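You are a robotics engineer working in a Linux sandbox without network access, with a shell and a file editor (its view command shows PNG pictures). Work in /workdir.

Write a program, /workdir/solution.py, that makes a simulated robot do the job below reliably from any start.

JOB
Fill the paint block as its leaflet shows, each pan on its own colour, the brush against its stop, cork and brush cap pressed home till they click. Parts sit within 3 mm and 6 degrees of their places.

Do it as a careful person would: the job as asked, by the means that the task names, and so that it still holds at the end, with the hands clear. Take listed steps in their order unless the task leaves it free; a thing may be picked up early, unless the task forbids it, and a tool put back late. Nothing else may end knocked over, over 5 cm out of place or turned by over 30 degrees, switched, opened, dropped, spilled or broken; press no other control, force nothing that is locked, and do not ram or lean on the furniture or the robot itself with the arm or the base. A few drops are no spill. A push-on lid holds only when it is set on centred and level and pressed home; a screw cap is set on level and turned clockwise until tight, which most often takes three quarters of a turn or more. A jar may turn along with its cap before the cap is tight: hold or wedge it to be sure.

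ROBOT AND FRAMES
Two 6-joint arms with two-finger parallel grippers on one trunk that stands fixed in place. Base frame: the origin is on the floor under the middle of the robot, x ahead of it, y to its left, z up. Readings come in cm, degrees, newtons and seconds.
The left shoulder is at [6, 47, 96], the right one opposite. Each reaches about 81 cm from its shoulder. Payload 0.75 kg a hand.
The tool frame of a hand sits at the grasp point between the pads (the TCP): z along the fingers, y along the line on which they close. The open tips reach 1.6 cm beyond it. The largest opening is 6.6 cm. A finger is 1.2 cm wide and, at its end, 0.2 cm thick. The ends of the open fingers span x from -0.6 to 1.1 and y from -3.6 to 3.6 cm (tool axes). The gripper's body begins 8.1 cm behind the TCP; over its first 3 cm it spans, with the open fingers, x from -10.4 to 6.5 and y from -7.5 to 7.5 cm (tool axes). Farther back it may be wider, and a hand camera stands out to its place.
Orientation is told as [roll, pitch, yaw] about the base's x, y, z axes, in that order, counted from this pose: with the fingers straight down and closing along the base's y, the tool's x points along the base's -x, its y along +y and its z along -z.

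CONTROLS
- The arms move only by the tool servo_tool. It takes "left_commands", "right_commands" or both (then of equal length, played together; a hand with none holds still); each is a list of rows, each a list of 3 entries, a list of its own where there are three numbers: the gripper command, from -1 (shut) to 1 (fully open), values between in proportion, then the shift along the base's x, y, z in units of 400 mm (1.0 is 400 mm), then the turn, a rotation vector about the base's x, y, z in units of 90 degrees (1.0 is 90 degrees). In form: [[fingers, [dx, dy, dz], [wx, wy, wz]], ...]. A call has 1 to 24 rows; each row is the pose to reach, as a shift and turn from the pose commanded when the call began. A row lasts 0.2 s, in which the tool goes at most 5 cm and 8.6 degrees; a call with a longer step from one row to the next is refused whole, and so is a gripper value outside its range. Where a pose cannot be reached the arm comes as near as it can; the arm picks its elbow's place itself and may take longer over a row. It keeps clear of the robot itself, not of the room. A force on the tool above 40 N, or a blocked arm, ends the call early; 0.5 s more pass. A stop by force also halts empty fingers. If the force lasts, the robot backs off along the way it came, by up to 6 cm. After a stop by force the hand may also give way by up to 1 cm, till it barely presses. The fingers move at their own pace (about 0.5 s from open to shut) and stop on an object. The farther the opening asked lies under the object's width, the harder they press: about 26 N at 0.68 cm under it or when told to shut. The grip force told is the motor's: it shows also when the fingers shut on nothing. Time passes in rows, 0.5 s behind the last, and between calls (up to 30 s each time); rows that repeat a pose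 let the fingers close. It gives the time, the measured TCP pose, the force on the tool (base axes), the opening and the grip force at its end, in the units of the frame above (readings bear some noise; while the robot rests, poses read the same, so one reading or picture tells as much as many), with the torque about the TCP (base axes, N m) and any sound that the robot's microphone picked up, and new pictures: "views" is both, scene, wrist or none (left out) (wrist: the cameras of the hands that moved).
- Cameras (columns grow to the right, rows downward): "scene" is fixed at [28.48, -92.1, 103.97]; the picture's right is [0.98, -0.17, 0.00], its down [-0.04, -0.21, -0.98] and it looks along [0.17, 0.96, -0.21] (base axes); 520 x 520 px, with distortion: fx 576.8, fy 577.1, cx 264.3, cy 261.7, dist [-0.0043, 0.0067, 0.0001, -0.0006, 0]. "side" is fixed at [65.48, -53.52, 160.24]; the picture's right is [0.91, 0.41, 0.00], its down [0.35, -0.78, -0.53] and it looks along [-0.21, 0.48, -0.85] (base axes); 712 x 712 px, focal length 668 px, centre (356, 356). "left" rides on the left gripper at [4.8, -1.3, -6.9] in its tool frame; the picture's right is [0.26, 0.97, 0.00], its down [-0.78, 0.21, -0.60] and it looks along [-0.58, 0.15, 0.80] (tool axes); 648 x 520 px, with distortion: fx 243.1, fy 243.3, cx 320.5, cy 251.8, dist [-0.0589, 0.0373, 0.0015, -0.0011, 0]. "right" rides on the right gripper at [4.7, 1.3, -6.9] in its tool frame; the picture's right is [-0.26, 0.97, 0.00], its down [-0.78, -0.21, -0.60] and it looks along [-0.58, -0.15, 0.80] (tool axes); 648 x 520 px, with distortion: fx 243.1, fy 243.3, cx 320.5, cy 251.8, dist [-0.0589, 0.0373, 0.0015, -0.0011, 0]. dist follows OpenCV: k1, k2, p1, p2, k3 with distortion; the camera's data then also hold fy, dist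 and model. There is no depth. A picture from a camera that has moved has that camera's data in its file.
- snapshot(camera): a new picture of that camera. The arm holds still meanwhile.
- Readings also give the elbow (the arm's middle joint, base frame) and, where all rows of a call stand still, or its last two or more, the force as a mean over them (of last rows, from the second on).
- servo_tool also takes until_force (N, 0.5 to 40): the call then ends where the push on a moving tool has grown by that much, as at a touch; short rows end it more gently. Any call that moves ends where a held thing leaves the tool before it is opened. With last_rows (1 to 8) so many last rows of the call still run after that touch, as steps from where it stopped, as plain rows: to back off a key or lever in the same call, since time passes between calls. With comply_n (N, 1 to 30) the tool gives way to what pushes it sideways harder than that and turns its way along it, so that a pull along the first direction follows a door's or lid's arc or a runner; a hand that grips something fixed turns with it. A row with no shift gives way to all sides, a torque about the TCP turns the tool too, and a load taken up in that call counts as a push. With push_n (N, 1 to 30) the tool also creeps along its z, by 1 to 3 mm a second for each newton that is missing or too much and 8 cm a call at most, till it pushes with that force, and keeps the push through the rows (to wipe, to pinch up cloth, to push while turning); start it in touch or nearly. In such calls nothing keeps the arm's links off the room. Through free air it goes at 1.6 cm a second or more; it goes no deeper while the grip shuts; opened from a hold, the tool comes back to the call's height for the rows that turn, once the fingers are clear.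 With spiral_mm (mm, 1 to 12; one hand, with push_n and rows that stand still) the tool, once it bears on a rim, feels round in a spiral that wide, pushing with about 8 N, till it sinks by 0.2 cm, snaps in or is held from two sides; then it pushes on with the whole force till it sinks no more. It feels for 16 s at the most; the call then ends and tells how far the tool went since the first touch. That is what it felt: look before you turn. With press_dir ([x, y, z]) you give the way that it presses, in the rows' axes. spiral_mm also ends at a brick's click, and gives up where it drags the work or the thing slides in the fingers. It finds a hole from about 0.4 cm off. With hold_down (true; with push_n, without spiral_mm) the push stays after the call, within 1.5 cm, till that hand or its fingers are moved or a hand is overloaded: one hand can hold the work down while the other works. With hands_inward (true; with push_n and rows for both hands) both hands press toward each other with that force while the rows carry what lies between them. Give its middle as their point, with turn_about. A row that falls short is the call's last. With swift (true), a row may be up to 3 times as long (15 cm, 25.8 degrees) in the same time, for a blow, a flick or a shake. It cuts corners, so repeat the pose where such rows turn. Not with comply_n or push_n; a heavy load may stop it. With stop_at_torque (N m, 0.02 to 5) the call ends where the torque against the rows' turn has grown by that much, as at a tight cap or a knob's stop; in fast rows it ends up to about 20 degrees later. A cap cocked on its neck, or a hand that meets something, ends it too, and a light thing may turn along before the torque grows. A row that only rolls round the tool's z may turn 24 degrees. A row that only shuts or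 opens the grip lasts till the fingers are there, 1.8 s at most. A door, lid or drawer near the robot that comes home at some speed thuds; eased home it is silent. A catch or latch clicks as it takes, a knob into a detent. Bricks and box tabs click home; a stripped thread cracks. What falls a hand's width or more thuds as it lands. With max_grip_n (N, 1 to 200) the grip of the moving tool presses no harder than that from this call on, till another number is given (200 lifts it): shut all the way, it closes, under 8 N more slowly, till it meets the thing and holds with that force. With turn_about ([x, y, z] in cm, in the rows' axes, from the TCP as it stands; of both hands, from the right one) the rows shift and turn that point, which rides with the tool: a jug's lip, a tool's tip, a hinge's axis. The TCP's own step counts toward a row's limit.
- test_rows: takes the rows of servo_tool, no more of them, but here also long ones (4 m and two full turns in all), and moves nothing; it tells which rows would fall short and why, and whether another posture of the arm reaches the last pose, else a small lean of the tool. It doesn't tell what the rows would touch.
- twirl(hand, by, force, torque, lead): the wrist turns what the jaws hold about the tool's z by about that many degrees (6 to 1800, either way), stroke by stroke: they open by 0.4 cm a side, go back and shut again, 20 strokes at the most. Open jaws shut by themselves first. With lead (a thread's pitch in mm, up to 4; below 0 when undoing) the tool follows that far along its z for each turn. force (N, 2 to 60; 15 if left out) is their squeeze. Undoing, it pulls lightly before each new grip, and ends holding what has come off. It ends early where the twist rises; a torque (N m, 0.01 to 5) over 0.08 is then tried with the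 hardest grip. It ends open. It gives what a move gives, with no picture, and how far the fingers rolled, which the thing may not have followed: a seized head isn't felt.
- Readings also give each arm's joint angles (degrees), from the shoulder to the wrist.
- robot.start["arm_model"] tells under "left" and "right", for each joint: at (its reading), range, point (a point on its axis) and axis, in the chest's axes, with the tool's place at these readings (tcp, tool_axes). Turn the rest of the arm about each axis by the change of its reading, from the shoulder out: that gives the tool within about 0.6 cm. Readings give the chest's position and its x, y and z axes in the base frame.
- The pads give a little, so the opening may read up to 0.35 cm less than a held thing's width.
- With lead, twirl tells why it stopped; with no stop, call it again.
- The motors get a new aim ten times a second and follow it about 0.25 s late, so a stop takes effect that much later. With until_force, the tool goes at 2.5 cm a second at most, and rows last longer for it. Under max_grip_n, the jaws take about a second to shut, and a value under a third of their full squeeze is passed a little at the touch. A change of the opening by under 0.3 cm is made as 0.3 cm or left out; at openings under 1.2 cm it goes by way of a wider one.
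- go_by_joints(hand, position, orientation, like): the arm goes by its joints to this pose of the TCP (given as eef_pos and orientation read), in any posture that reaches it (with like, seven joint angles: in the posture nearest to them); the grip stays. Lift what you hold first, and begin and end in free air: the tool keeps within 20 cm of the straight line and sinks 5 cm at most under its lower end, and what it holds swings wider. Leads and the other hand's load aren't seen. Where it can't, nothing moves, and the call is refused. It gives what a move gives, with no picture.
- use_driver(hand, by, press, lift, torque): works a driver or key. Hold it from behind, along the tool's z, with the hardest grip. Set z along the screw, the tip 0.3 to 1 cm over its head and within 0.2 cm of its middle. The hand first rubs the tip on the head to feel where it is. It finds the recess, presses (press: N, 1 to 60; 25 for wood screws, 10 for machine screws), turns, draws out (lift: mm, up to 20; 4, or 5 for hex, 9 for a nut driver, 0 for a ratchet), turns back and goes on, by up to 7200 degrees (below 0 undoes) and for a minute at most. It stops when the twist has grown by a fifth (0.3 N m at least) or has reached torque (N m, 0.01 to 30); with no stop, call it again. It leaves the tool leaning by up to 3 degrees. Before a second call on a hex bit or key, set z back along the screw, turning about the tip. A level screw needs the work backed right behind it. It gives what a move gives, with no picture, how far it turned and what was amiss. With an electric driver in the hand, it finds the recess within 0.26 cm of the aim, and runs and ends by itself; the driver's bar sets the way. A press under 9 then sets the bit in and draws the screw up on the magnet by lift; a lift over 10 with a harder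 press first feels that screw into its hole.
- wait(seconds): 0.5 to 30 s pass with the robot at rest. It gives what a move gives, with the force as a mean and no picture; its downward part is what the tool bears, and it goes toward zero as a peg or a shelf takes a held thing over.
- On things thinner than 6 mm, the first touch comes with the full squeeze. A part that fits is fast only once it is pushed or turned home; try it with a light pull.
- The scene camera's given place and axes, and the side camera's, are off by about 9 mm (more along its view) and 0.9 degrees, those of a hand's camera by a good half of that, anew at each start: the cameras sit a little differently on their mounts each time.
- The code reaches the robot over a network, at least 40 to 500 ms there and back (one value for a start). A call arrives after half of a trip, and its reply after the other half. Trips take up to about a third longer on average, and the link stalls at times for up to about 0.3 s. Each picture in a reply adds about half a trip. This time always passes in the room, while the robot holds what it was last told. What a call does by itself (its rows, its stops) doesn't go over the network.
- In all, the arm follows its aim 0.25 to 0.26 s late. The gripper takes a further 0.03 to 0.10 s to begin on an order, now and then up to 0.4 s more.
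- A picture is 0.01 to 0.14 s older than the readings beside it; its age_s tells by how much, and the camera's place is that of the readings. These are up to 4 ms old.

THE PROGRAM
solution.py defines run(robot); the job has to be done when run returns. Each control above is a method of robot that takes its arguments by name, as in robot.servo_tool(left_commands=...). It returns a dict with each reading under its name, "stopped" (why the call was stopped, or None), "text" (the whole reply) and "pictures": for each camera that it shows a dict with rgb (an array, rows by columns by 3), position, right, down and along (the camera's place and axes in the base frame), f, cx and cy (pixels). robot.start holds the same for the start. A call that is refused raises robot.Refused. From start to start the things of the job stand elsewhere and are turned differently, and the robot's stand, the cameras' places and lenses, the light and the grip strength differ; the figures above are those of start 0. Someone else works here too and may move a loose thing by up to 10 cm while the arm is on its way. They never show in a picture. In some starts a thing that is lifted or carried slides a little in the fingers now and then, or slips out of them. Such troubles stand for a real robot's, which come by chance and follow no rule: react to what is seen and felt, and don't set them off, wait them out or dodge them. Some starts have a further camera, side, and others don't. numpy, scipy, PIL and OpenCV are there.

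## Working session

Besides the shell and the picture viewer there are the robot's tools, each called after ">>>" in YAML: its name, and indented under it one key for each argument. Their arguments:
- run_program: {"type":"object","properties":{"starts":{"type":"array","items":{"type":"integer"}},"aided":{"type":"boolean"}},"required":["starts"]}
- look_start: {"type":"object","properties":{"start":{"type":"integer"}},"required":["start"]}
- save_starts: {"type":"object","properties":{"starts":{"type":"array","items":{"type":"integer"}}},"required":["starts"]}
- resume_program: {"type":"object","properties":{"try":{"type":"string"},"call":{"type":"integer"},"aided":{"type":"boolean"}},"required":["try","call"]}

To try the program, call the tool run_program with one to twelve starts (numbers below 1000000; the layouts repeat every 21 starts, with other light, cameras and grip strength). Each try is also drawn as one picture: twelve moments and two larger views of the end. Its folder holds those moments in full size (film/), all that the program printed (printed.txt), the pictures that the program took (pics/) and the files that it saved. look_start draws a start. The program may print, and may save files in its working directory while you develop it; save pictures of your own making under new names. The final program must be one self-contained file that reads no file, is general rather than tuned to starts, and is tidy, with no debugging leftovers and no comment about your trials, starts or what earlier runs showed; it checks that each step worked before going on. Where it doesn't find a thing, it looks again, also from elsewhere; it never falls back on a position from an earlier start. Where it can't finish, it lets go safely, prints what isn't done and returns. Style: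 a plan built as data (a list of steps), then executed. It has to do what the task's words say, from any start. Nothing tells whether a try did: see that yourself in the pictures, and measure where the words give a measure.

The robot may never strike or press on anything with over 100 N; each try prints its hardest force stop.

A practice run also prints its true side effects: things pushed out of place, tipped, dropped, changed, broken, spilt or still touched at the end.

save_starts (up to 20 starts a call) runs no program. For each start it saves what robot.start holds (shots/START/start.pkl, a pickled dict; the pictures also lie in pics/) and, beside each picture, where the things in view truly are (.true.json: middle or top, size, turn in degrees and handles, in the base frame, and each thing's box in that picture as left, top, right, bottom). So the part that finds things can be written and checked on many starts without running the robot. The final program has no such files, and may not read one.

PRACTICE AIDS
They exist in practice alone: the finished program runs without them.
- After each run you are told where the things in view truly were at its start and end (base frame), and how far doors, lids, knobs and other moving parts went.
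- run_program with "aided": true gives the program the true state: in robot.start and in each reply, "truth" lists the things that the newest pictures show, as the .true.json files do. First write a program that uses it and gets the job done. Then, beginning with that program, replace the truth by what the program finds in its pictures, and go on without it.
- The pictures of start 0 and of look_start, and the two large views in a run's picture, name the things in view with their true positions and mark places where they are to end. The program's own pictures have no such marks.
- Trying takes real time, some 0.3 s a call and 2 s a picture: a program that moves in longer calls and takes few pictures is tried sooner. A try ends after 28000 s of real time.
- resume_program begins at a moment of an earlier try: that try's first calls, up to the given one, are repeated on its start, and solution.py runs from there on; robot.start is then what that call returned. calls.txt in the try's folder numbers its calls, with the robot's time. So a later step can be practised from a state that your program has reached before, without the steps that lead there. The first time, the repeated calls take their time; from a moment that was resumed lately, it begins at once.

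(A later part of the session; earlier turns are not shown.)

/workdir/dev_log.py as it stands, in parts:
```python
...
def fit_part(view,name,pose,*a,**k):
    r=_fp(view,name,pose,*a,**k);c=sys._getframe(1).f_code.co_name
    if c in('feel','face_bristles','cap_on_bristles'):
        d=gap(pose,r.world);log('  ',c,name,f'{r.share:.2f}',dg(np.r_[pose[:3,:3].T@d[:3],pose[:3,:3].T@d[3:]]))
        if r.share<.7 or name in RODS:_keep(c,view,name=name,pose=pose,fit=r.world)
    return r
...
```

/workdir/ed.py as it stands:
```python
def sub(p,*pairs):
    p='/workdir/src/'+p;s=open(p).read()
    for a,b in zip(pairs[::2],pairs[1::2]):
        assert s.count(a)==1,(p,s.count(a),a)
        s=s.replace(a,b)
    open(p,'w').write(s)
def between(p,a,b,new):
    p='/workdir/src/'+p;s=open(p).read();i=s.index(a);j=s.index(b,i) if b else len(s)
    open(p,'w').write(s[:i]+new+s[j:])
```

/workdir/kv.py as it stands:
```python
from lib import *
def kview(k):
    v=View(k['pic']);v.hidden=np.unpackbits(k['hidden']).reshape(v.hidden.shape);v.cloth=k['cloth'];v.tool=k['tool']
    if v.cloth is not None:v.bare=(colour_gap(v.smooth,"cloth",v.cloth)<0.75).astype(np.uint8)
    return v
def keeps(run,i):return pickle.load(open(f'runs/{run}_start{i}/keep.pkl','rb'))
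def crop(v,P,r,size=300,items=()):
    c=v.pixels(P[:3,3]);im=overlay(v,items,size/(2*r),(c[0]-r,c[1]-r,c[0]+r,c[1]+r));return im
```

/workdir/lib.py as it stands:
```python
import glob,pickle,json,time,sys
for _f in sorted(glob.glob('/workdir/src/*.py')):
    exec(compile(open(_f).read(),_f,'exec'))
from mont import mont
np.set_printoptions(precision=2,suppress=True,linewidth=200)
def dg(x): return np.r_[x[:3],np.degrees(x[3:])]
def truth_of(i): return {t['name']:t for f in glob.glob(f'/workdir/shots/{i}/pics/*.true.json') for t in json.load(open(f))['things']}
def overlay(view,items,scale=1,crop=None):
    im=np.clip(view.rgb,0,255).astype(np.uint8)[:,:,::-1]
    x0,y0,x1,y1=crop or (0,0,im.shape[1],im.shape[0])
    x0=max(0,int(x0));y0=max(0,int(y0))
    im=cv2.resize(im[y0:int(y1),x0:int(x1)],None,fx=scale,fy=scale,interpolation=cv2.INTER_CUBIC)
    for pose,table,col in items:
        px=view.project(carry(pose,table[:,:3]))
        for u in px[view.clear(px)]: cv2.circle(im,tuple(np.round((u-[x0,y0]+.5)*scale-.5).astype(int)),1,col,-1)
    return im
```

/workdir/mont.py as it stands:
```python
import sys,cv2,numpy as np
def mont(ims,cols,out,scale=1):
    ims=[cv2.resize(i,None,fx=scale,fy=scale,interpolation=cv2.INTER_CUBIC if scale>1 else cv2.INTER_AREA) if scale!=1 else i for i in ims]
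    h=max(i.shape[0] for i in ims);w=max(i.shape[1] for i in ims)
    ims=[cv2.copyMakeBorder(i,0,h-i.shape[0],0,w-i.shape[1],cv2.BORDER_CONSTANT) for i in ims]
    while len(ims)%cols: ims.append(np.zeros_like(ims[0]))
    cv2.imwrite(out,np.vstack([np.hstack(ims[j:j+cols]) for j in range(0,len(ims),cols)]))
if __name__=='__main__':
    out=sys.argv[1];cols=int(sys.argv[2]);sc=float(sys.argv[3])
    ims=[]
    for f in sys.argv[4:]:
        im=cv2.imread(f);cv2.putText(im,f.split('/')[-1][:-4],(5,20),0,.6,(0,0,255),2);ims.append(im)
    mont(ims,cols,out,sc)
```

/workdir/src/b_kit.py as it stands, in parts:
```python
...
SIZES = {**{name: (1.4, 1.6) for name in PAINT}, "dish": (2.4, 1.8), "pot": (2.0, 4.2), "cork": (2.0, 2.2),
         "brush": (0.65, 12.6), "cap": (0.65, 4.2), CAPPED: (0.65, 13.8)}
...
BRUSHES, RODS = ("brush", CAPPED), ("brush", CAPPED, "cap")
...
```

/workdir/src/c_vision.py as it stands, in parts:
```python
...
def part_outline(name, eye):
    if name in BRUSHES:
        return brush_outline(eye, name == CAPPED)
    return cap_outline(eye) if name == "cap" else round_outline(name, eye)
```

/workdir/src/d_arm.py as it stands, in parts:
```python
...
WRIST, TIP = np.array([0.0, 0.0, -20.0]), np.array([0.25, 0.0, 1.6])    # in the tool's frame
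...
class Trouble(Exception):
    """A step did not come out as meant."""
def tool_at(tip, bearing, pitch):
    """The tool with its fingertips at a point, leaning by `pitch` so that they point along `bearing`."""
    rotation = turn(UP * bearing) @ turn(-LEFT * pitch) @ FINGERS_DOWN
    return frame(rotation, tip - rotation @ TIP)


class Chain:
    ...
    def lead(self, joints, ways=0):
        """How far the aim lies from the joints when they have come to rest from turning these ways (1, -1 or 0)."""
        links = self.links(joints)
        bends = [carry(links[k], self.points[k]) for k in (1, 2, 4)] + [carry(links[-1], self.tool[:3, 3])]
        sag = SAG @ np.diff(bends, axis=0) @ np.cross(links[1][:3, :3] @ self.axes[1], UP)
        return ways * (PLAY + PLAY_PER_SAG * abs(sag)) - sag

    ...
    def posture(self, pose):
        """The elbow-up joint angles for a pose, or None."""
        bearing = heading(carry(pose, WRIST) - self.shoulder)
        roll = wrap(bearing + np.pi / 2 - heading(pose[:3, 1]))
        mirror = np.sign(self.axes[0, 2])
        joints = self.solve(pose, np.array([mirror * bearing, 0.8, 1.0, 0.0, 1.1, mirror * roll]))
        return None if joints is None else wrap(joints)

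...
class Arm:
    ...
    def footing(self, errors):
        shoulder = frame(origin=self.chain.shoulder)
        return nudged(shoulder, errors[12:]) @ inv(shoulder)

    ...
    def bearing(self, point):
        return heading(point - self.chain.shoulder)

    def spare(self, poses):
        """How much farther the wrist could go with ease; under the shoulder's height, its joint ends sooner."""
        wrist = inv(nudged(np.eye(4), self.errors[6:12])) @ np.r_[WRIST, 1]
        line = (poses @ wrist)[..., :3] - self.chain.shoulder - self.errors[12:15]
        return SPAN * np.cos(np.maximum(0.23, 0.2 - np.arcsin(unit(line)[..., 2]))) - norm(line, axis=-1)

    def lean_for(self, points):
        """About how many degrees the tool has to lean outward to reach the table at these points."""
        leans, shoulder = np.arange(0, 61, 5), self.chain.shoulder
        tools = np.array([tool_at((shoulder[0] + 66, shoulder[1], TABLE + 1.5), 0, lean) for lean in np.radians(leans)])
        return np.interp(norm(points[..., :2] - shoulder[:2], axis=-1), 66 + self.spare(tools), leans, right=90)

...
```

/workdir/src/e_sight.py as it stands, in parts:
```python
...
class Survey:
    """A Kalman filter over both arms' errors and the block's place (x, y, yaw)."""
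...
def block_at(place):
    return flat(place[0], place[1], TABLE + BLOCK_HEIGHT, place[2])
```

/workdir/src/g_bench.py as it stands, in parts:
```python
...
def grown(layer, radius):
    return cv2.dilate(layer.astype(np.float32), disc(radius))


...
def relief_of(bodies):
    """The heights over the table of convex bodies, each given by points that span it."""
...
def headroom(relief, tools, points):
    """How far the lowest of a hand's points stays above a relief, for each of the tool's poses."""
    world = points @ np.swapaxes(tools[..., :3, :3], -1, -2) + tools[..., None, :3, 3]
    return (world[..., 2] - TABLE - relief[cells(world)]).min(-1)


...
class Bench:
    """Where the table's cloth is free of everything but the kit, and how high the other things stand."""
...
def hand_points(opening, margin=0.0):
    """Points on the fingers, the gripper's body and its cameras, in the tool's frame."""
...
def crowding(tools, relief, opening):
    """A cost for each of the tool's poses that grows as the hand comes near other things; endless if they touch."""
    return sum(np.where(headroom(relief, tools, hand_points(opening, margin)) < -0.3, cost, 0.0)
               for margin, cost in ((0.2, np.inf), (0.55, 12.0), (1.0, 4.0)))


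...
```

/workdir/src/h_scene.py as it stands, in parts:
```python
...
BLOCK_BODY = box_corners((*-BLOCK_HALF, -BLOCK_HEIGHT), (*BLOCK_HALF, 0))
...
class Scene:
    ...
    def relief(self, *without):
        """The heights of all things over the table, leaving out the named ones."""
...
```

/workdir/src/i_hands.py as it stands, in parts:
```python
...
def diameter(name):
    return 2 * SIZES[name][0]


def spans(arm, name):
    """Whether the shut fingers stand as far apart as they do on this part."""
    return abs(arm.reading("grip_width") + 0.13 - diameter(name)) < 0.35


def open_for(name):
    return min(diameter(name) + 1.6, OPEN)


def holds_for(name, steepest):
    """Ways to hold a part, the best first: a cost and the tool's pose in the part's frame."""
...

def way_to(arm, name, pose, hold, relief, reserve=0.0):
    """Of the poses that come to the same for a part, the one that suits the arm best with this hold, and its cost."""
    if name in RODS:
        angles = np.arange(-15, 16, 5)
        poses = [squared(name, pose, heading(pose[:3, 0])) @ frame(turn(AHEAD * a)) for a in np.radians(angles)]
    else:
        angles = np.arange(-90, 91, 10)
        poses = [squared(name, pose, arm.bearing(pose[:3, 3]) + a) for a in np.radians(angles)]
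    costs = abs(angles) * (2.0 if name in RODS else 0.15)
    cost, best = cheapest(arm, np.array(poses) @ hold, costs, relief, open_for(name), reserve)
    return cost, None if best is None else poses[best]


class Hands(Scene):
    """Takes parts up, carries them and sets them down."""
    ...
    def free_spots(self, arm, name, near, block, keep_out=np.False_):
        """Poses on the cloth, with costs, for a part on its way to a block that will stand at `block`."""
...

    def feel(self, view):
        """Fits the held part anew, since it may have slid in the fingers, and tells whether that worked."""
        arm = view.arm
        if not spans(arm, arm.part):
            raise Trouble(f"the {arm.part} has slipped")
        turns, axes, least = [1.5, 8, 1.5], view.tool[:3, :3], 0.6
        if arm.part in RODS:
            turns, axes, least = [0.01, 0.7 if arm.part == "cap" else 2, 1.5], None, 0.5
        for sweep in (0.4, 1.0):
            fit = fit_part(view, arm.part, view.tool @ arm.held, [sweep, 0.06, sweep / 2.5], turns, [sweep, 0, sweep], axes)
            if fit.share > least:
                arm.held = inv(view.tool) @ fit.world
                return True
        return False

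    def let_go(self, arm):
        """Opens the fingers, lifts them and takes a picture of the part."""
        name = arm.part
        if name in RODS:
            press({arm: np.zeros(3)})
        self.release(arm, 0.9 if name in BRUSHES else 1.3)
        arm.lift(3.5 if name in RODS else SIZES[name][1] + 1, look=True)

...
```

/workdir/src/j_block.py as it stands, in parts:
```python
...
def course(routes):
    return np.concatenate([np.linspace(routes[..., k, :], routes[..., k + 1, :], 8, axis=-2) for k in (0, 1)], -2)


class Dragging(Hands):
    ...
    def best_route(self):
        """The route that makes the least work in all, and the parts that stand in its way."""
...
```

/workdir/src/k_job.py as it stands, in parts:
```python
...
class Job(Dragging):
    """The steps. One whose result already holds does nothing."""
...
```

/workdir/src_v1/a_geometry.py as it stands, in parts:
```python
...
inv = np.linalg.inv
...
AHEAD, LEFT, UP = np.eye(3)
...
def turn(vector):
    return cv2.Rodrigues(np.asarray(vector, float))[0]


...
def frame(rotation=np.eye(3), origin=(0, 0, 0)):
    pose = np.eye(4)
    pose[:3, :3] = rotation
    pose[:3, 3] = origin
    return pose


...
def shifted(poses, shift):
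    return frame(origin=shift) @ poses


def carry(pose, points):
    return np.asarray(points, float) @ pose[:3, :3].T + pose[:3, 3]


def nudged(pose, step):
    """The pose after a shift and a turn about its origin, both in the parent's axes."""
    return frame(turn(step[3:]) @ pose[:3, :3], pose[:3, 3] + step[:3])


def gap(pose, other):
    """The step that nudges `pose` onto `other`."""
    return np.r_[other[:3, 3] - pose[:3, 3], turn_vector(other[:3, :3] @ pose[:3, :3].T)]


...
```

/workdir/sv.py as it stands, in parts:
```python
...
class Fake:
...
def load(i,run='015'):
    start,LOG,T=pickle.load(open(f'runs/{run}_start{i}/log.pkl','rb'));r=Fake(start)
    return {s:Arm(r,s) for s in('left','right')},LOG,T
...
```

View /workdir/a.png

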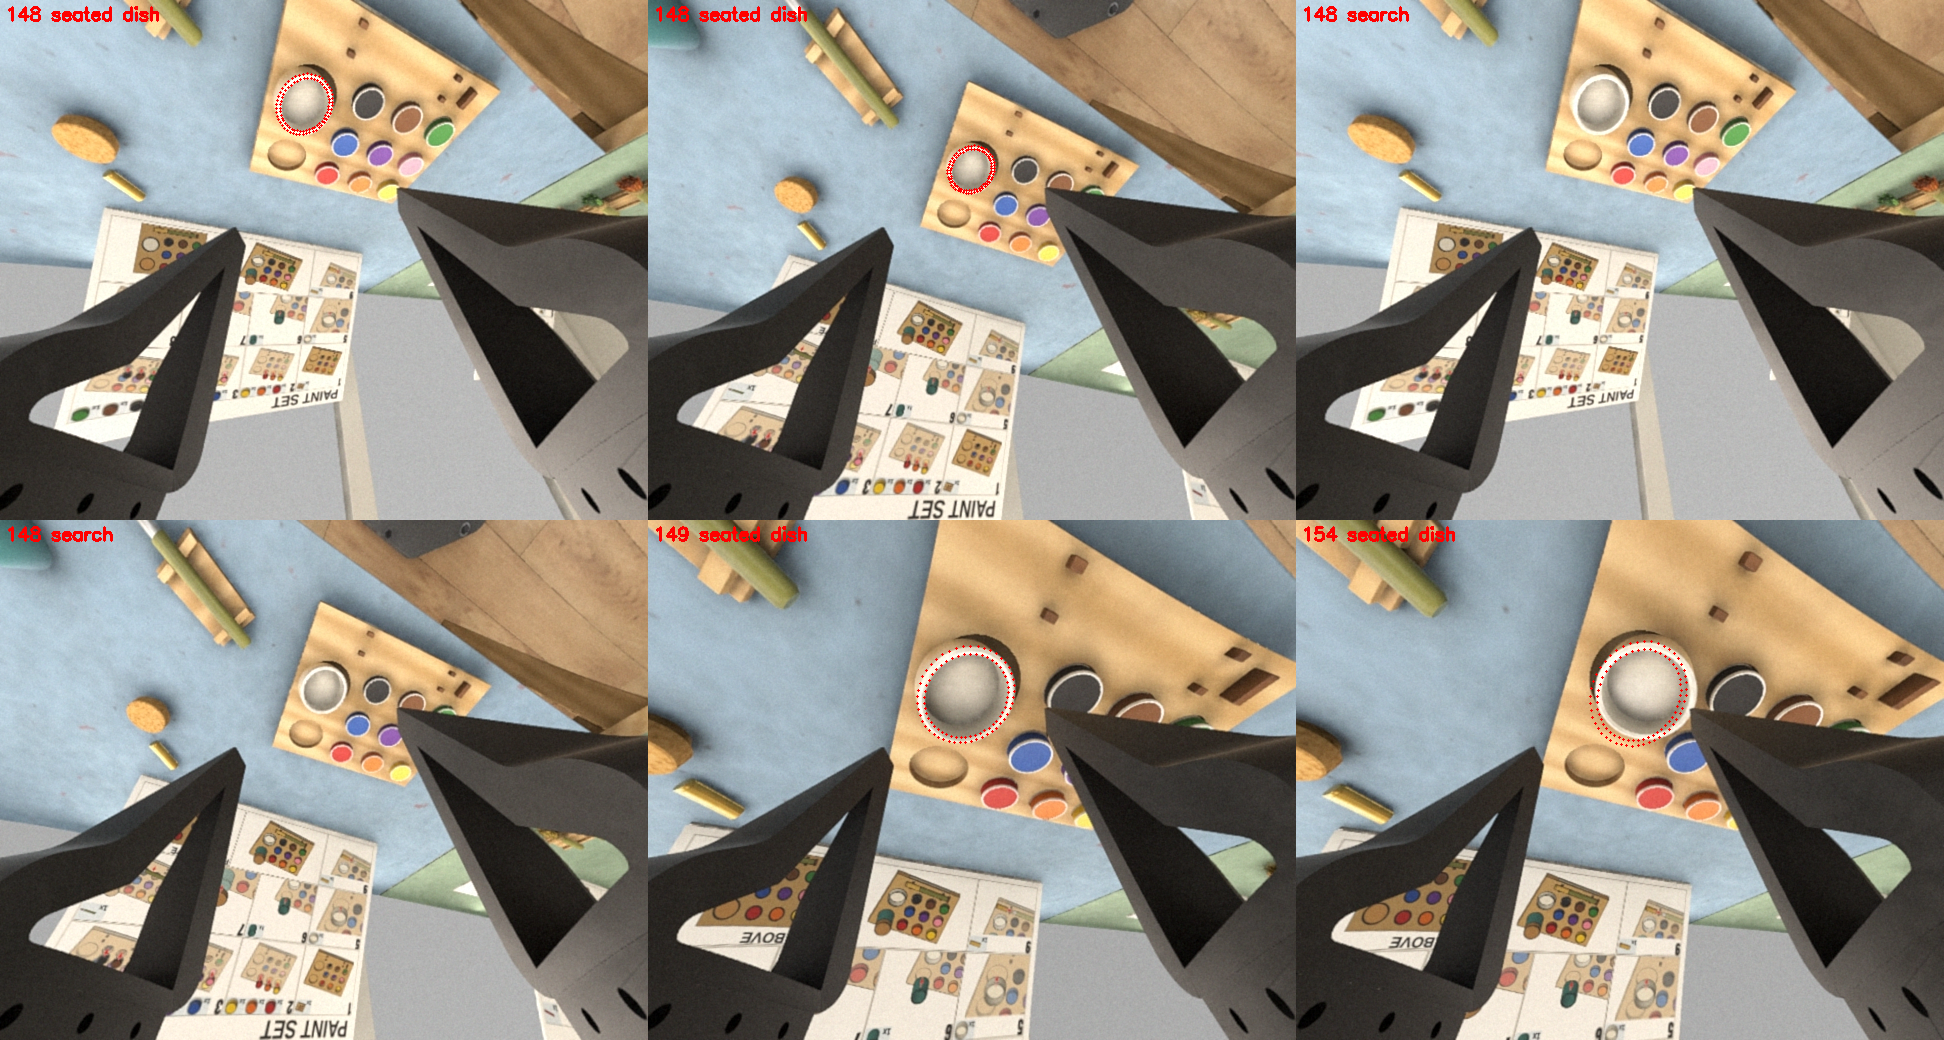

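View /workdir/b.png

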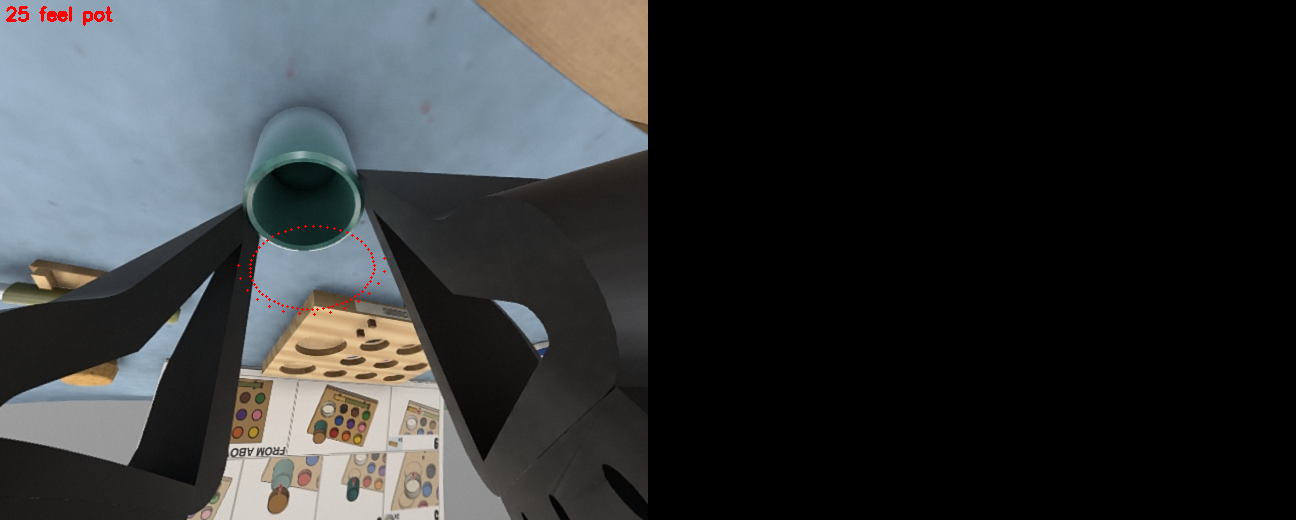

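```bash
cd /workdir && cat sv.py rp.py | head -70; cat > q20.py <<'EOF'
from sv import *
from mont import mont
place,loose,bench,errors,start=pickle.load(open('runs/022_start52/state.pkl','rb'))
j=Job(Fake(start));j.survey=Survey(j.arms,place);j.loose=loose;j.bench=Bench.__new__(Bench);j.bench.__dict__=bench
for a,e in zip(j.arms,errors):a.errors=e
print({n:p[:2,3].round(1).tolist() for n,p in loose.items()})
route,in_way=j.best_route()
swept_over = relief_of([carry(block_at(place), BLOCK_BODY) for place in course(route)])
name='pink';point=loose[name][:3,3]
for arm in j.arms:
    print(arm.side,arm.lean_for(point))
    for cost,hold in holds_for(name,54):print('  here',cost,way_to(arm,name,loose[name],hold,j.relief(name),.2)[0],end=';')
    print()
    for cost,spot in j.free_spots(arm,name,point,block_at(route[2]),grown(swept_over,.5)>0):
        print(cost,spot[:2,3],[ (c,way_to(arm,name,spot,h,j.relief(name),.5)[0]) for c,h in holds_for(name,54)[8:]])
r=j.relief();im=np.dstack([np.clip(r*50,0,255),j.bench.cloth*100,swept_over*60]).astype(np.uint8)[::-1,::-1];cv2.imwrite('a.png',cv2.resize(im,None,fx=2,fy=2,interpolation=0))
EOF
python q20.py
```

```text
from lib import *
class Fake:
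    def __init__(s,start):s.start=start
def load(i,run='015'):
    start,LOG,T=pickle.load(open(f'runs/{run}_start{i}/log.pkl','rb'));r=Fake(start)
    return {s:Arm(r,s) for s in('left','right')},LOG,T
STARTS=[11,14,18,7,8,10,13,26,22,24,36]
if __name__=='__main__':
    A,LOG,T=load(7)
    mont([r['pictures'][s]['rgb'][:,:,::-1].copy() for t,s,r in LOG if t=='survey'],4,'my/g1.png',.6)
def calibrated(i):
    A,LOG,T=load(i);views=[]
    for t,s,r in LOG:
        a=A[s];a.note(r)
        if a.mount is a.drawn_mount:a.mount,_=find_mount(a,View(r['pictures'][s]))
        v=hand_view(a);v.arm=a;v.tag=t;views.append(v)
    v,f=search_block([v for v in views if v.tag=='survey']);S=Survey(list(A.values()),place_of(v.pose@f.pose))
    for v in views:
        v.pose=v.arm.pose_at(v.joints)@v.arm.mount
        f=fit_block(v,S.block,slack=2.)
        if f.share<.85:
            p=spot_block(v);p[2]=S.place[2]
            if norm(p-S.place)<8:f=fit_block(v,block_at(p),slack=2.)
        if f.share>.85 and f.count>150:S.update(v.arm,v,f)
    for v in views:v.pose=v.arm.pose_at(v.joints)@v.arm.mount
    return A,S,views,T
NAMES={**{c:c+' paint pan' for c in PAINT},'dish':'white mixing dish','pot':'teal water pot','cork':'cork stopper','brush':'pocket brush','cap':'brass brush cap'}
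def cached(i):
    import os
    f=f'my/cal{i}.pkl'
    if not os.path.exists(f):
        A,S,views,T=calibrated(i)
        pickle.dump((S.place,[(dict(rgb=v.rgb.astype(np.uint8),f=v.focal[0],fy=v.focal[1],cx=v.centre[0],cy=v.centre[1],dist=v.dist,right=v.pose[:3,0],down=v.pose[:3,1],along=v.pose[:3,2],position=v.pose[:3,3]),v.hidden,v.tag) for v in views],T),open(f,'wb'))
    place,vs,T=pickle.load(open(f,'rb'));views=[]
    for d,h,t in vs:v=View(d);v.hidden=h;v.tag=t;views.append(v)
    return place,views,T
# offline replay of the look-over from a run's pictures
from sv import *
import os
def pics(run,i):
    out=[]
    for f in sorted(glob.glob(f'runs/{run}_start{i}/pics/*.json')):
        n,side=os.path.basename(f)[:-5].split('_')
        if int(n)>0 and side in('left','right'):out.append((int(n),side,f))
    return out
def loadpic(f):
    d=json.load(open(f));d['rgb']=cv2.imread(f[:-5]+'.png')[:,:,::-1].copy();return d
class Replay(Job):
    def __init__(s,run,i):
        start=pickle.load(open(f'runs/{run}_start{i}/state.pkl','rb'))[4]
        super().__init__(Fake(start));s.pics=pics(run,i)
        s.moves={m['n']:m for m in pickle.load(open(f'runs/{run}_start{i}/moves.pkl','rb'))}
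    def travel(s,arm,goal,alone=True,look=False):
        n,side,f=s.pics.pop(0);assert side==arm.side,(n,side)
        d=loadpic(f);arm.reply={'pictures':{side:d},f'{side}_grip_width':6.61}
        arm.joints=arm.chain.posture(View(d).pose@inv(arm.drawn_mount));s.n=n
    def view_from(s,arm,*a,**k):
        s.travel(arm,None);return hand_view(arm)
if __name__=='__main__':
    run=sys.argv[1]
    up=Survey.update
    def update(s,view,fit):
        d=dg(gap(s.block,view.pose@fit.pose));r=up(s,view,fit);print('  ',view.arm.side,f'{fit.share:.2f}',fit.sought,d,r,np.round(getattr(s,'chi',0),1));return r
    Survey.update=update
    for i in map(int,sys.argv[2:]):
        print(i);j=Replay(run,i);t=time.time()
        if os.environ.get('FAST'):
            import builtins;Job.map_table=lambda *a:None;globals()['find_parts']=lambda *a:{}
            Scene.look_over.__globals__['find_parts']=lambda *a:{}
        j.look_over();print(j.survey.place*[1,1,57.3],time.time()-t)
{'red': [42.3, -15.5], 'orange': [62.7, 9.0], 'purple': [48.3, 16.6], 'pink': [62.9, -0.6], 'black': [56.6, 13.6], 'dish': [54.8, -41.2], 'pot': [53.6, -33.8], 'cork': [63.2, -31.1], 'brush': [42.8, -25.1], 'cap': [52.5, -51.5], 'brown': [43.5, 14.5], 'green': [40.2, -32.8], 'yellow': [61.3, 16.6], 'blue': [53.4, 16.9]}
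left 90.0
  here 9 inf;  here 12 inf;  here 15 inf;  here 18 inf;  here 21 inf;  here 24 inf;  here 27 inf;  here 30 inf;  here 33 inf;  here 36 inf;  here 39 inf;  here 42 inf;  here 45 inf;  here 48 inf;  here 51 inf;  here 54 inf;
17.817624604559697 [39.5 17. ] [(33, np.float64(6.0)), (36, np.float64(10.0)), (39, np.float64(10.0)), (42, np.float64(11.5)), (45, np.float64(11.5)), (48, np.float64(11.5)), (51, np.float64(11.5)), (54, np.float64(12.0))]
20.42518884931579 [51.25 13.25] [(33, np.float64(8.5)), (36, np.float64(8.5)), (39, np.float64(3.0)), (42, np.float64(7.0)), (45, np.float64(7.0)), (48, np.float64(7.0)), (51, np.float64(19.0)), (54, np.float64(19.0))]
31.500321011611565 [66.75 16.5 ] [(33, np.float64(8.5)), (36, np.float64(8.5)), (39, np.float64(8.5)), (42, np.float64(19.0)), (45, np.float64(6.0)), (48, np.float64(10.0)), (51, np.float64(10.0)), (54, np.float64(20.5))]
39.60759861483683 [64.25 13.25] [(33, np.float64(3.0)), (36, np.float64(3.0)), (39, np.float64(3.0)), (42, np.float64(1.5)), (45, np.float64(7.0)), (48, np.float64(19.0)), (51, inf), (54, inf)]
46.09959385666518 [68.25 12.75] [(33, inf), (36, inf), (39, np.float64(0.0)), (42, np.float64(0.0)), (45, np.float64(0.0)), (48, np.float64(1.5)), (51, np.float64(7.0)), (54, np.float64(19.0))]
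50.99441825854594 [70.75 16.5 ] [(33, inf), (36, inf), (39, inf), (42, inf), (45, inf), (48, inf), (51, inf), (54, inf)]
right 52.67659029415809
  here 9 inf;  here 12 inf;  here 15 inf;  here 18 inf;  here 21 inf;  here 24 inf;  here 27 inf;  here 30 inf;  here 33 inf;  here 36 inf;  here 39 inf;  here 42 inf;  here 45 inf;  here 48 inf;  here 51 inf;  here 54 inf;
33.62081244855692 [ 59.5  -35.75] [(33, np.float64(4.5)), (36, np.float64(8.5)), (39, np.float64(8.5)), (42, np.float64(8.5)), (45, np.float64(8.5)), (48, np.float64(10.5)), (51, np.float64(10.5)), (54, np.float64(10.5))]
33.94819058066742 [ 63.5 -37. ] [(33, np.float64(0.0)), (36, np.float64(3.0)), (39, np.float64(3.0)), (42, np.float64(3.0)), (45, np.float64(4.5)), (48, np.float64(4.5)), (51, np.float64(7.5)), (54, np.float64(7.5))]
34.09689223325535 [ 47.75 -34.25] [(33, np.float64(4.5)), (36, np.float64(3.0)), (39, np.float64(1.5)), (42, np.float64(1.5)), (45, np.float64(3.0)), (48, np.float64(3.0)), (51, np.float64(3.0)), (54, np.float64(4.5))]
35.0040301883071 [ 61.5 -40.5] [(33, np.float64(3.0)), (36, np.float64(3.0)), (39, np.float64(3.0)), (42, np.float64(3.0)), (45, np.float64(3.0)), (48, np.float64(1.5)), (51, np.float64(5.5)), (54, np.float64(5.5))]
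35.025861321545804 [ 49.25 -38.  ] [(33, np.float64(4.5)), (36, np.float64(3.0)), (39, np.float64(1.5)), (42, np.float64(1.5)), (45, np.float64(1.5)), (48, np.float64(3.0)), (51, np.float64(3.0)), (54, np.float64(4.5))]
35.16237134018641 [ 44.25 -36.5 ] [(33, np.float64(3.0)), (36, np.float64(1.5)), (39, np.float64(1.5)), (42, np.float64(3.0)), (45, np.float64(3.0)), (48, np.float64(4.5)), (51, np.float64(4.5)), (54, np.float64(6.0))]
```

View /workdir/a.png

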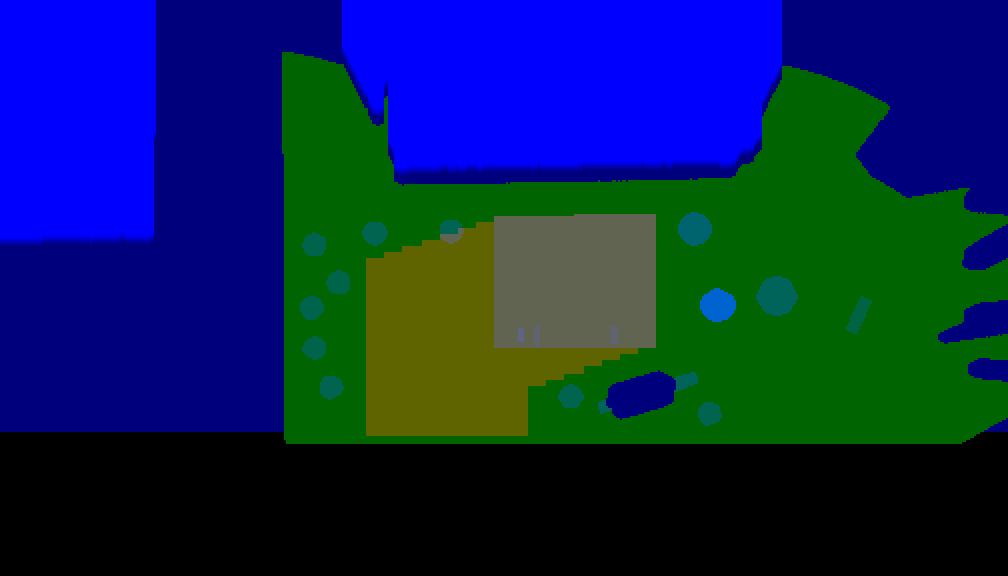

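```bash
cd /workdir && cat >> q20.py <<'EOF'
arm=j.right
print(np.degrees(arm.chain.range),arm.errors[12:15],np.degrees(arm.errors[:6]))
for lean in (42,45,48,51,54,57,60):
    p=loose['pink'][:3,3];t=tool_at(p+UP*.95,arm.bearing(p),np.radians(lean))
    bare = inv(arm.footing(arm.errors)) @ t @ inv(nudged(np.eye(4), arm.errors[6:12]))
    q=arm.chain.posture(bare)
    print(lean,arm.spare(t).round(2),None if q is None else np.degrees(q-arm.errors[:6]),None if q is None else np.degrees(arm.chain.lead(q,1)),crowding(t[None],j.relief('pink'),open_for('pink')),headroom(j.relief('pink'),t,hand_points(4.4,.2)))
EOF
python q20.py | tail -16; grep -l "pick pink" runs/0*start{10,31}/dev.txt 2>/dev/null | xargs grep "pick pink"
```

```text
35.0040301883071 [ 61.5 -40.5] [(33, np.float64(3.0)), (36, np.float64(3.0)), (39, np.float64(3.0)), (42, np.float64(3.0)), (45, np.float64(3.0)), (48, np.float64(1.5)), (51, np.float64(5.5)), (54, np.float64(5.5))]
35.025861321545804 [ 49.25 -38.  ] [(33, np.float64(4.5)), (36, np.float64(3.0)), (39, np.float64(1.5)), (42, np.float64(1.5)), (45, np.float64(1.5)), (48, np.float64(3.0)), (51, np.float64(3.0)), (54, np.float64(4.5))]
35.16237134018641 [ 44.25 -36.5 ] [(33, np.float64(3.0)), (36, np.float64(1.5)), (39, np.float64(1.5)), (42, np.float64(3.0)), (45, np.float64(3.0)), (48, np.float64(4.5)), (51, np.float64(4.5)), (54, np.float64(6.0))]
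[[-175.  175.]
 [-104.   70.]
 [   2.  178.]
 [-175.  175.]
 [-105.  126.]
 [-175.  175.]] [-0.05  0.33  0.04] [-0.96  0.31 -0.07  3.47 -1.66  1.77]
42 -1.03 [39.86 71.69 34.86 -3.05 33.67 -2.64] [ 0.1  -0.55 -0.16  0.14  0.05  0.14] [0.] 0.4824235492406501
45 -0.5 [39.85 69.39 41.15 -2.89 26.68 -2.8 ] [ 0.1  -0.54 -0.15  0.14  0.04  0.14] [0.] 0.4554604651129921
48 -0.06 [39.85 67.86 45.99 -2.65 20.37 -3.05] [ 0.1  -0.54 -0.15  0.14  0.04  0.14] [0.] 0.4298734536664881
51 0.28 [39.84 66.86 49.9  -2.2  14.47 -3.5 ] [ 0.1  -0.53 -0.15  0.14  0.03  0.14] [4.] 0.21575412253463355
54 0.52 [39.83 66.25 53.11 -1.08  8.87 -4.63] [ 0.1  -0.52 -0.14  0.14  0.03  0.14] [16.] -0.2912256378390907
57 0.66 [ 39.83  65.96  55.76   6.39   3.52 -12.11] [ 0.1  -0.52 -0.14  0.14  0.02  0.14] [inf] -0.8735056716070773
60 0.7 [39.83 65.97 57.92 -9.21 -1.68  3.49] [ 0.1  -0.51 -0.13  0.14  0.02  0.14] [inf] -1.455152517739151
[111] pick pink right at [62.9  -0.65 74.01] lean 51 swerve 0
```

```bash
cd /workdir && python - <<'EOF'
from ed import *
between('i_hands.py','    def feel(self, view):','    def let_go(self, arm):','''    def feel(self, view):
        """Fits the held part anew, since it may have slid or swung in the fingers, and tells whether that worked."""
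        arm, name = view.arm, view.arm.part
        if not spans(arm, name):
            raise Trouble(f"the {name} has slipped")
        turns, axes, least = np.array([1.5, 8, 1.5]), view.tool[:3, :3], 0.6
        if name in RODS:
            turns, axes, least = np.array([0.01, 0.7 if name == "cap" else 2, 1.5]), None, 0.5
        for slips, freedom in (([(0, arm.held)], turns), (list(slipped(name, arm.held)), np.maximum(3 * turns, 0.01))):
            fits = [(fit_part(view, name, view.tool @ held, [0.4, 0.06, 0.16], freedom, [0.4, 0, 0.4], axes), doubt)
                    for doubt, held in slips]
            fit, doubt = max(fits, key=lambda pair: pair[0].share - pair[1])
            if fit.share - doubt > least:
                arm.held = inv(view.tool) @ fit.world
                return True
        return False

''')
sub('i_hands.py','''def way_to(arm,''','''def slipped(name, held):
    """Poses in the tool's frame to which a held part may have slid or swung, each with how unlikely it is."""
    depth = 0 if name in RODS else SIZES[name][1] - carry(inv(held), TIP)[2]
    for swung in range(-40, 41, 10) if name in RODS else (-20, 0, 20):
        pivot = frame(turn(LEFT * np.radians(swung)), TIP) @ frame(origin=-TIP)
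        for ahead in (-0.7, 0, 0.7):
            for down in np.arange(0, max(depth, 0) + 0.3, 0.6):
                slid = shifted(held, ahead * AHEAD - down * held[:3, 2])
                yield 0.003 * abs(swung) + 0.05 * abs(ahead) + 0.02 * down, pivot @ slid


def way_to(arm,''')
sub('i_hands.py','np.maximum(3 * turns, 0.01)','turns * (4, 2, 1)')
EOF
cat > q21.py <<'EOF'
# feel on kept pictures
from kv import *
from mont import mont
import sys,time
class A:
    def reading(s,n):return diameter(s.part)-.13
ims=[]
for run,i,n in [('022',53,199),('021',5,25),('022',51,159),('022',58,179),('022',50,52),('021',44,54),('020',48,209),('017',32,172)]:
    K=[k for k in keeps(run,i) if k['tag']=='feel' and k['n']==n]
    if not K:continue
    k=K[0];v=kview(k);a=v.arm=A();a.part=k['name'];a.held=h=inv(k['tool'])@k['pose'];t=time.time()
    ok=Hands.feel(None,v);d=gap(k['pose'],k['tool']@a.held);R=k['pose'][:3,:3]
    print(run,i,k['name'],ok,dg(np.r_[R.T@d[:3],R.T@d[3:]]),f'{time.time()-t:.1f}s')
    ims.append(crop(v,k['tool']@a.held,110,400,[(k['tool']@a.held,part_outline(k['name'],(inv(k['tool']@a.held)@v.pose)[:3,3]))]))
mont(ims,4,'a.png')
EOF
grep -n "def overlay" -A14 lib.py; python q21.py
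```

```text
8:def overlay(view,items,scale=1,crop=None):
9-    im=np.clip(view.rgb,0,255).astype(np.uint8)[:,:,::-1]
10-    x0,y0,x1,y1=crop or (0,0,im.shape[1],im.shape[0])
11-    x0=max(0,int(x0));y0=max(0,int(y0))
12-    im=cv2.resize(im[y0:int(y1),x0:int(x1)],None,fx=scale,fy=scale,interpolation=cv2.INTER_CUBIC)
13-    for pose,table,col in items:
14-        px=view.project(carry(pose,table[:,:3]))
15-        for u in px[view.clear(px)]: cv2.circle(im,tuple(np.round((u-[x0,y0]+.5)*scale-.5).astype(int)),1,col,-1)
16-    return im
022 53 cap True [  0.07   0.01  -1.39  -0.85 -40.8    2.27] 1.0sTraceback (most recent call last):
  File "/workdir/q21.py", line 14, in <module>
    ims.append(crop(v,k['tool']@a.held,110,400,[(k['tool']@a.held,part_outline(k['name'],(inv(k['tool']@a.held)@v.pose)[:3,3]))]))
               ~~~~^^^^^^^^^^^^^^^^^^^^^^^^^^^^^^^^^^^^^^^^^^^^^^^^^^^^^^^^^^^^^^^^^^^^^^^^^^^^^^^^^^^^^^^^^^^^^^^^^^^^^^^^^^^^^^
  File "/workdir/kv.py", line 8, in crop
    c=v.pixels(P[:3,3]);im=overlay(v,items,size/(2*r),(c[0]-r,c[1]-r,c[0]+r,c[1]+r));return im
                           ~~~~~~~^^^^^^^^^^^^^^^^^^^^^^^^^^^^^^^^^^^^^^^^^^^^^^^^^^
  File "/workdir/lib.py", line 13, in overlay
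    for pose,table,col in items:
        ^^^^^^^^^^^^^^
ValueError: not enough values to unpack (expected 3, got 2)
```

```bash
cd /workdir && sed -i "s/\[:3,3\]))\]))/[:3,3]),(0,0,255))]))/" q21.py && python q21.py
```

```text
022 53 cap True [  0.07   0.01  -1.39  -0.85 -40.8    2.27] 1.0s
021 5 pot True [-0.28  0.02 -2.26  0.16  1.75  0.02] 0.9s
022 51 dish True [ 0.16  0.22  0.01 10.17 -7.14  1.59] 0.3s
022 58 pot False [-0. -0.  0. -0. -0.  0.] 0.9s
022 50 pink False [ 0.  0. -0.  0. -0. -0.] 0.3s
021 44 brush True [ 0.03  0.07 -0.01 -0.    0.59 -0.17] 0.0s
020 48 brush True [-0.05  0.02 -0.05 -0.    1.1  -0.26] 0.0s
017 32 pot True [-0.17  0.09 -0.6   0.9  -1.56  0.01] 0.0s
```

View /workdir/a.png

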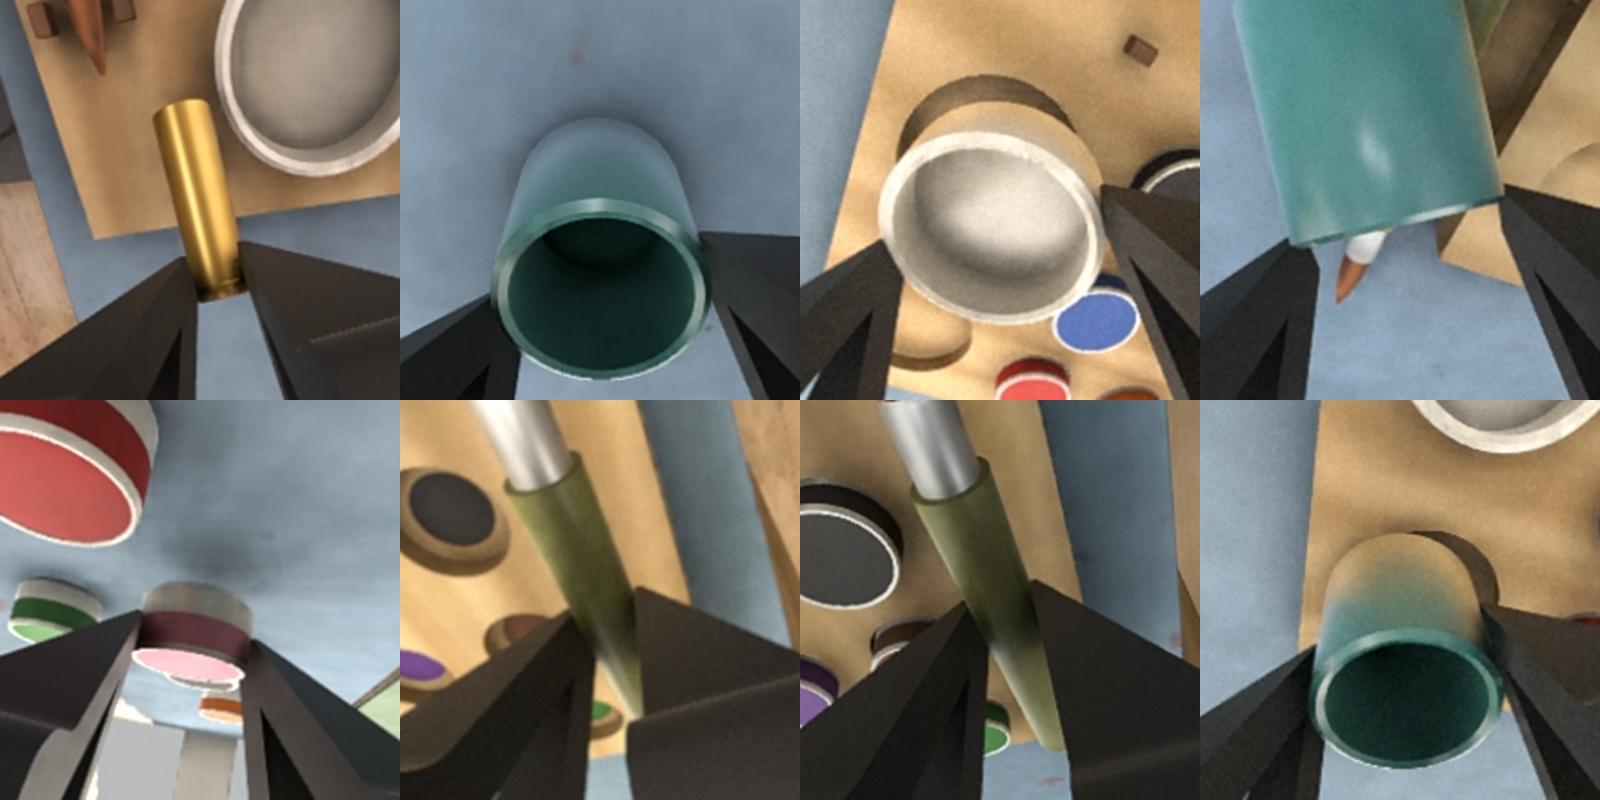

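```bash
cd /workdir && cat > q22.py <<'EOF'
from kv import *
from mont import mont
ims=[]
for run,i,n in [('022',53,199),('022',53,205),('022',54,None),('022',57,None)]:
    k=[k for k in keeps(run,i) if k['tag']=='feel' and k['name']=='cap' and (n is None or k['n']==n)][0];v=kview(k)
    P=inv(v.pose)@k['pose']
    if n==199:H=inv(k['tool'])@k['pose']
    if n==205:P=inv(v.pose)@k['tool']@H
    c=(330,170);r=100
    ims.append(overlay(v,[(P,part_outline('cap',inv(P)[:3,3]),(0,0,255))],2.4,(c[0]-r,c[1]-r,c[0]+r,c[1]+r)))
    if n==199:
        for ang in (0,10,15,20,25,30,35,40,50):
            pv=frame(turn(LEFT*np.radians(-ang)),TIP)@frame(origin=-TIP)
            f=fit_part(v,'cap',k['tool']@pv@H,[.4,.06,.16],[.01,.7,1.5],[.4,0,.4]);d=gap(k['tool']@pv@H,f.world);R=f.world[:3,:3]
            print(ang,round(f.share,2),dg(np.r_[R.T@d[:3],R.T@d[3:]]),carry(inv(f.world)@k['tool'],TIP))
mont(ims,4,'a.png')
EOF
python q22.py
```

```text
0 0.4 [-0.58  0.07 -0.08  0.   -0.    0.05] [ 1.93 -0.08 -0.52]
10 0.41 [-0.43  0.06 -0.04  0.   -0.02  0.46] [ 1.79 -0.09 -0.55]
15 0.44 [-0.35  0.06 -0.05 -0.    0.04  0.93] [ 1.7  -0.09 -0.54]
20 0.44 [-0.25  0.06 -0.17 -0.    0.08  1.36] [ 1.61 -0.1  -0.42]
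25 0.67 [-0.15  0.05 -0.53 -0.   -0.   -0.21] [ 1.51 -0.06 -0.06]
30 0.89 [-0.11  0.02 -0.66  0.   -0.15  1.05] [ 1.47 -0.06  0.06]
35 0.91 [-0.14  0.02 -0.52  0.   -0.12  1.31] [ 1.49 -0.07 -0.08]
40 0.98 [-0.14  0.03 -0.38  0.   -0.24  1.96] [ 1.5  -0.08 -0.22]
50 0.94 [ 0.03  0.04  0.16 -0.    0.69  2.16] [ 1.33 -0.1  -0.74]
```

View /workdir/a.png

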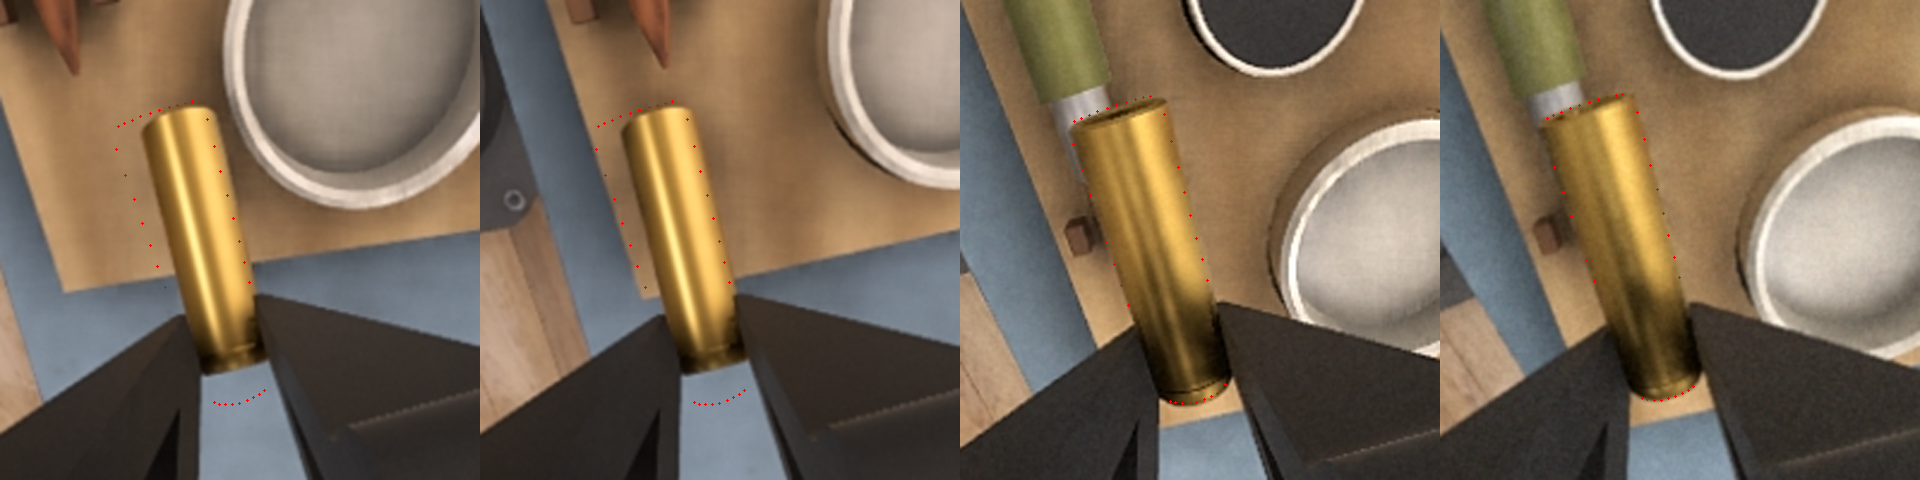

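```bash
cd /workdir && python - <<'EOF'
import re,glob,numpy as np
np.set_printoptions(precision=2,suppress=True,linewidth=200)
D={}
for f in sorted(glob.glob('runs/02[012]*/dev.txt')):
    L=open(f).read().split('\n');acc=None
    for l in L:
        if 'picked True' in l:acc=np.zeros(6);n=0
        m=re.match(r'\[(\d+)\]\s+feel (\w+) ([\d.]+) \[(.*)\]',l)
        if m and acc is not None:
            v=np.array(m.group(4).split(),float);acc=acc+v;n+=1
            k=m.group(2);k=k if k in('cap','brush','pot','dish','cork') else 'pan'
            if k=='cap' and f<'runs/021':continue
            D.setdefault(k,[]).append(np.r_[float(m.group(3)),acc])
for k,v in D.items():
    v=np.array(v);print(k,len(v));print(np.percentile(v,[0,3,50,97,100],axis=0))
EOF
```

```text
pan 230
[[ 0.54 -0.28 -0.02 -0.27 -0.89 -2.1  -0.01]
 [ 0.85 -0.11 -0.01 -0.05 -0.67 -1.16  0.  ]
 [ 0.98  0.03  0.    0.02 -0.03 -0.66  0.  ]
 [ 1.    0.2   0.02  0.13  0.78  0.59  0.  ]
 [ 1.    0.29  0.04  0.24  1.19  1.51  0.01]]
dish 40
[[  0.38  -0.12  -0.02  -0.88  -0.57 -13.1    0.  ]
 [  0.59  -0.08  -0.02  -0.72  -0.46  -6.73   0.  ]
 [  0.92   0.04   0.    -0.02  -0.23  -0.39   0.  ]
 [  0.99   0.98   0.05   0.06   6.89   0.02   0.34]
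 [  1.     1.31   0.21   0.1   15.58   0.04   0.8 ]]
pot 31
[[  0.06  -0.76  -0.02  -0.96  -0.73 -26.89  -0.04]
 [  0.07  -0.16  -0.01  -0.13  -0.7  -19.64  -0.02]
 [  0.89   0.02   0.     0.04  -0.05  -0.13   0.  ]
 [  0.97   0.78   0.03   1.15   0.24   0.77   0.03]
 [  0.98   1.01   0.03   1.55   0.3    3.81   0.06]]
cork 21
[[ 0.65 -0.42 -0.01 -0.15 -1.37 -3.22 -0.02]
 [ 0.67 -0.27 -0.   -0.1  -0.94 -3.06 -0.02]
 [ 0.83  0.05  0.01  0.01 -0.17 -0.24  0.  ]
 [ 0.94  0.21  0.03  0.11  0.27  1.16  0.01]
 [ 0.98  0.26  0.03  0.14  0.41  1.47  0.01]]
brush 26
[[ 0.53 -0.21 -0.08 -0.34  0.   -1.02 -0.28]
 [ 0.54 -0.18 -0.07 -0.26  0.   -0.52 -0.28]
 [ 0.68 -0.06 -0.01 -0.08  0.    0.52  0.23]
 [ 0.88  0.04  0.03  0.04  0.    1.96  0.78]
 [ 0.9   0.06  0.07  0.1   0.    2.66  1.19]]
cap 52
[[ 0.4  -0.58 -0.03 -1.54  0.   -0.51 -2.55]
 [ 0.78 -0.42 -0.02 -1.5   0.   -0.28 -1.6 ]
 [ 1.    0.01  0.01 -0.09  0.    0.43 -0.21]
 [ 1.    0.08  0.08  0.01  0.    1.45  0.84]
 [ 1.    0.1   0.08  0.05  0.    1.97  1.04]]
```

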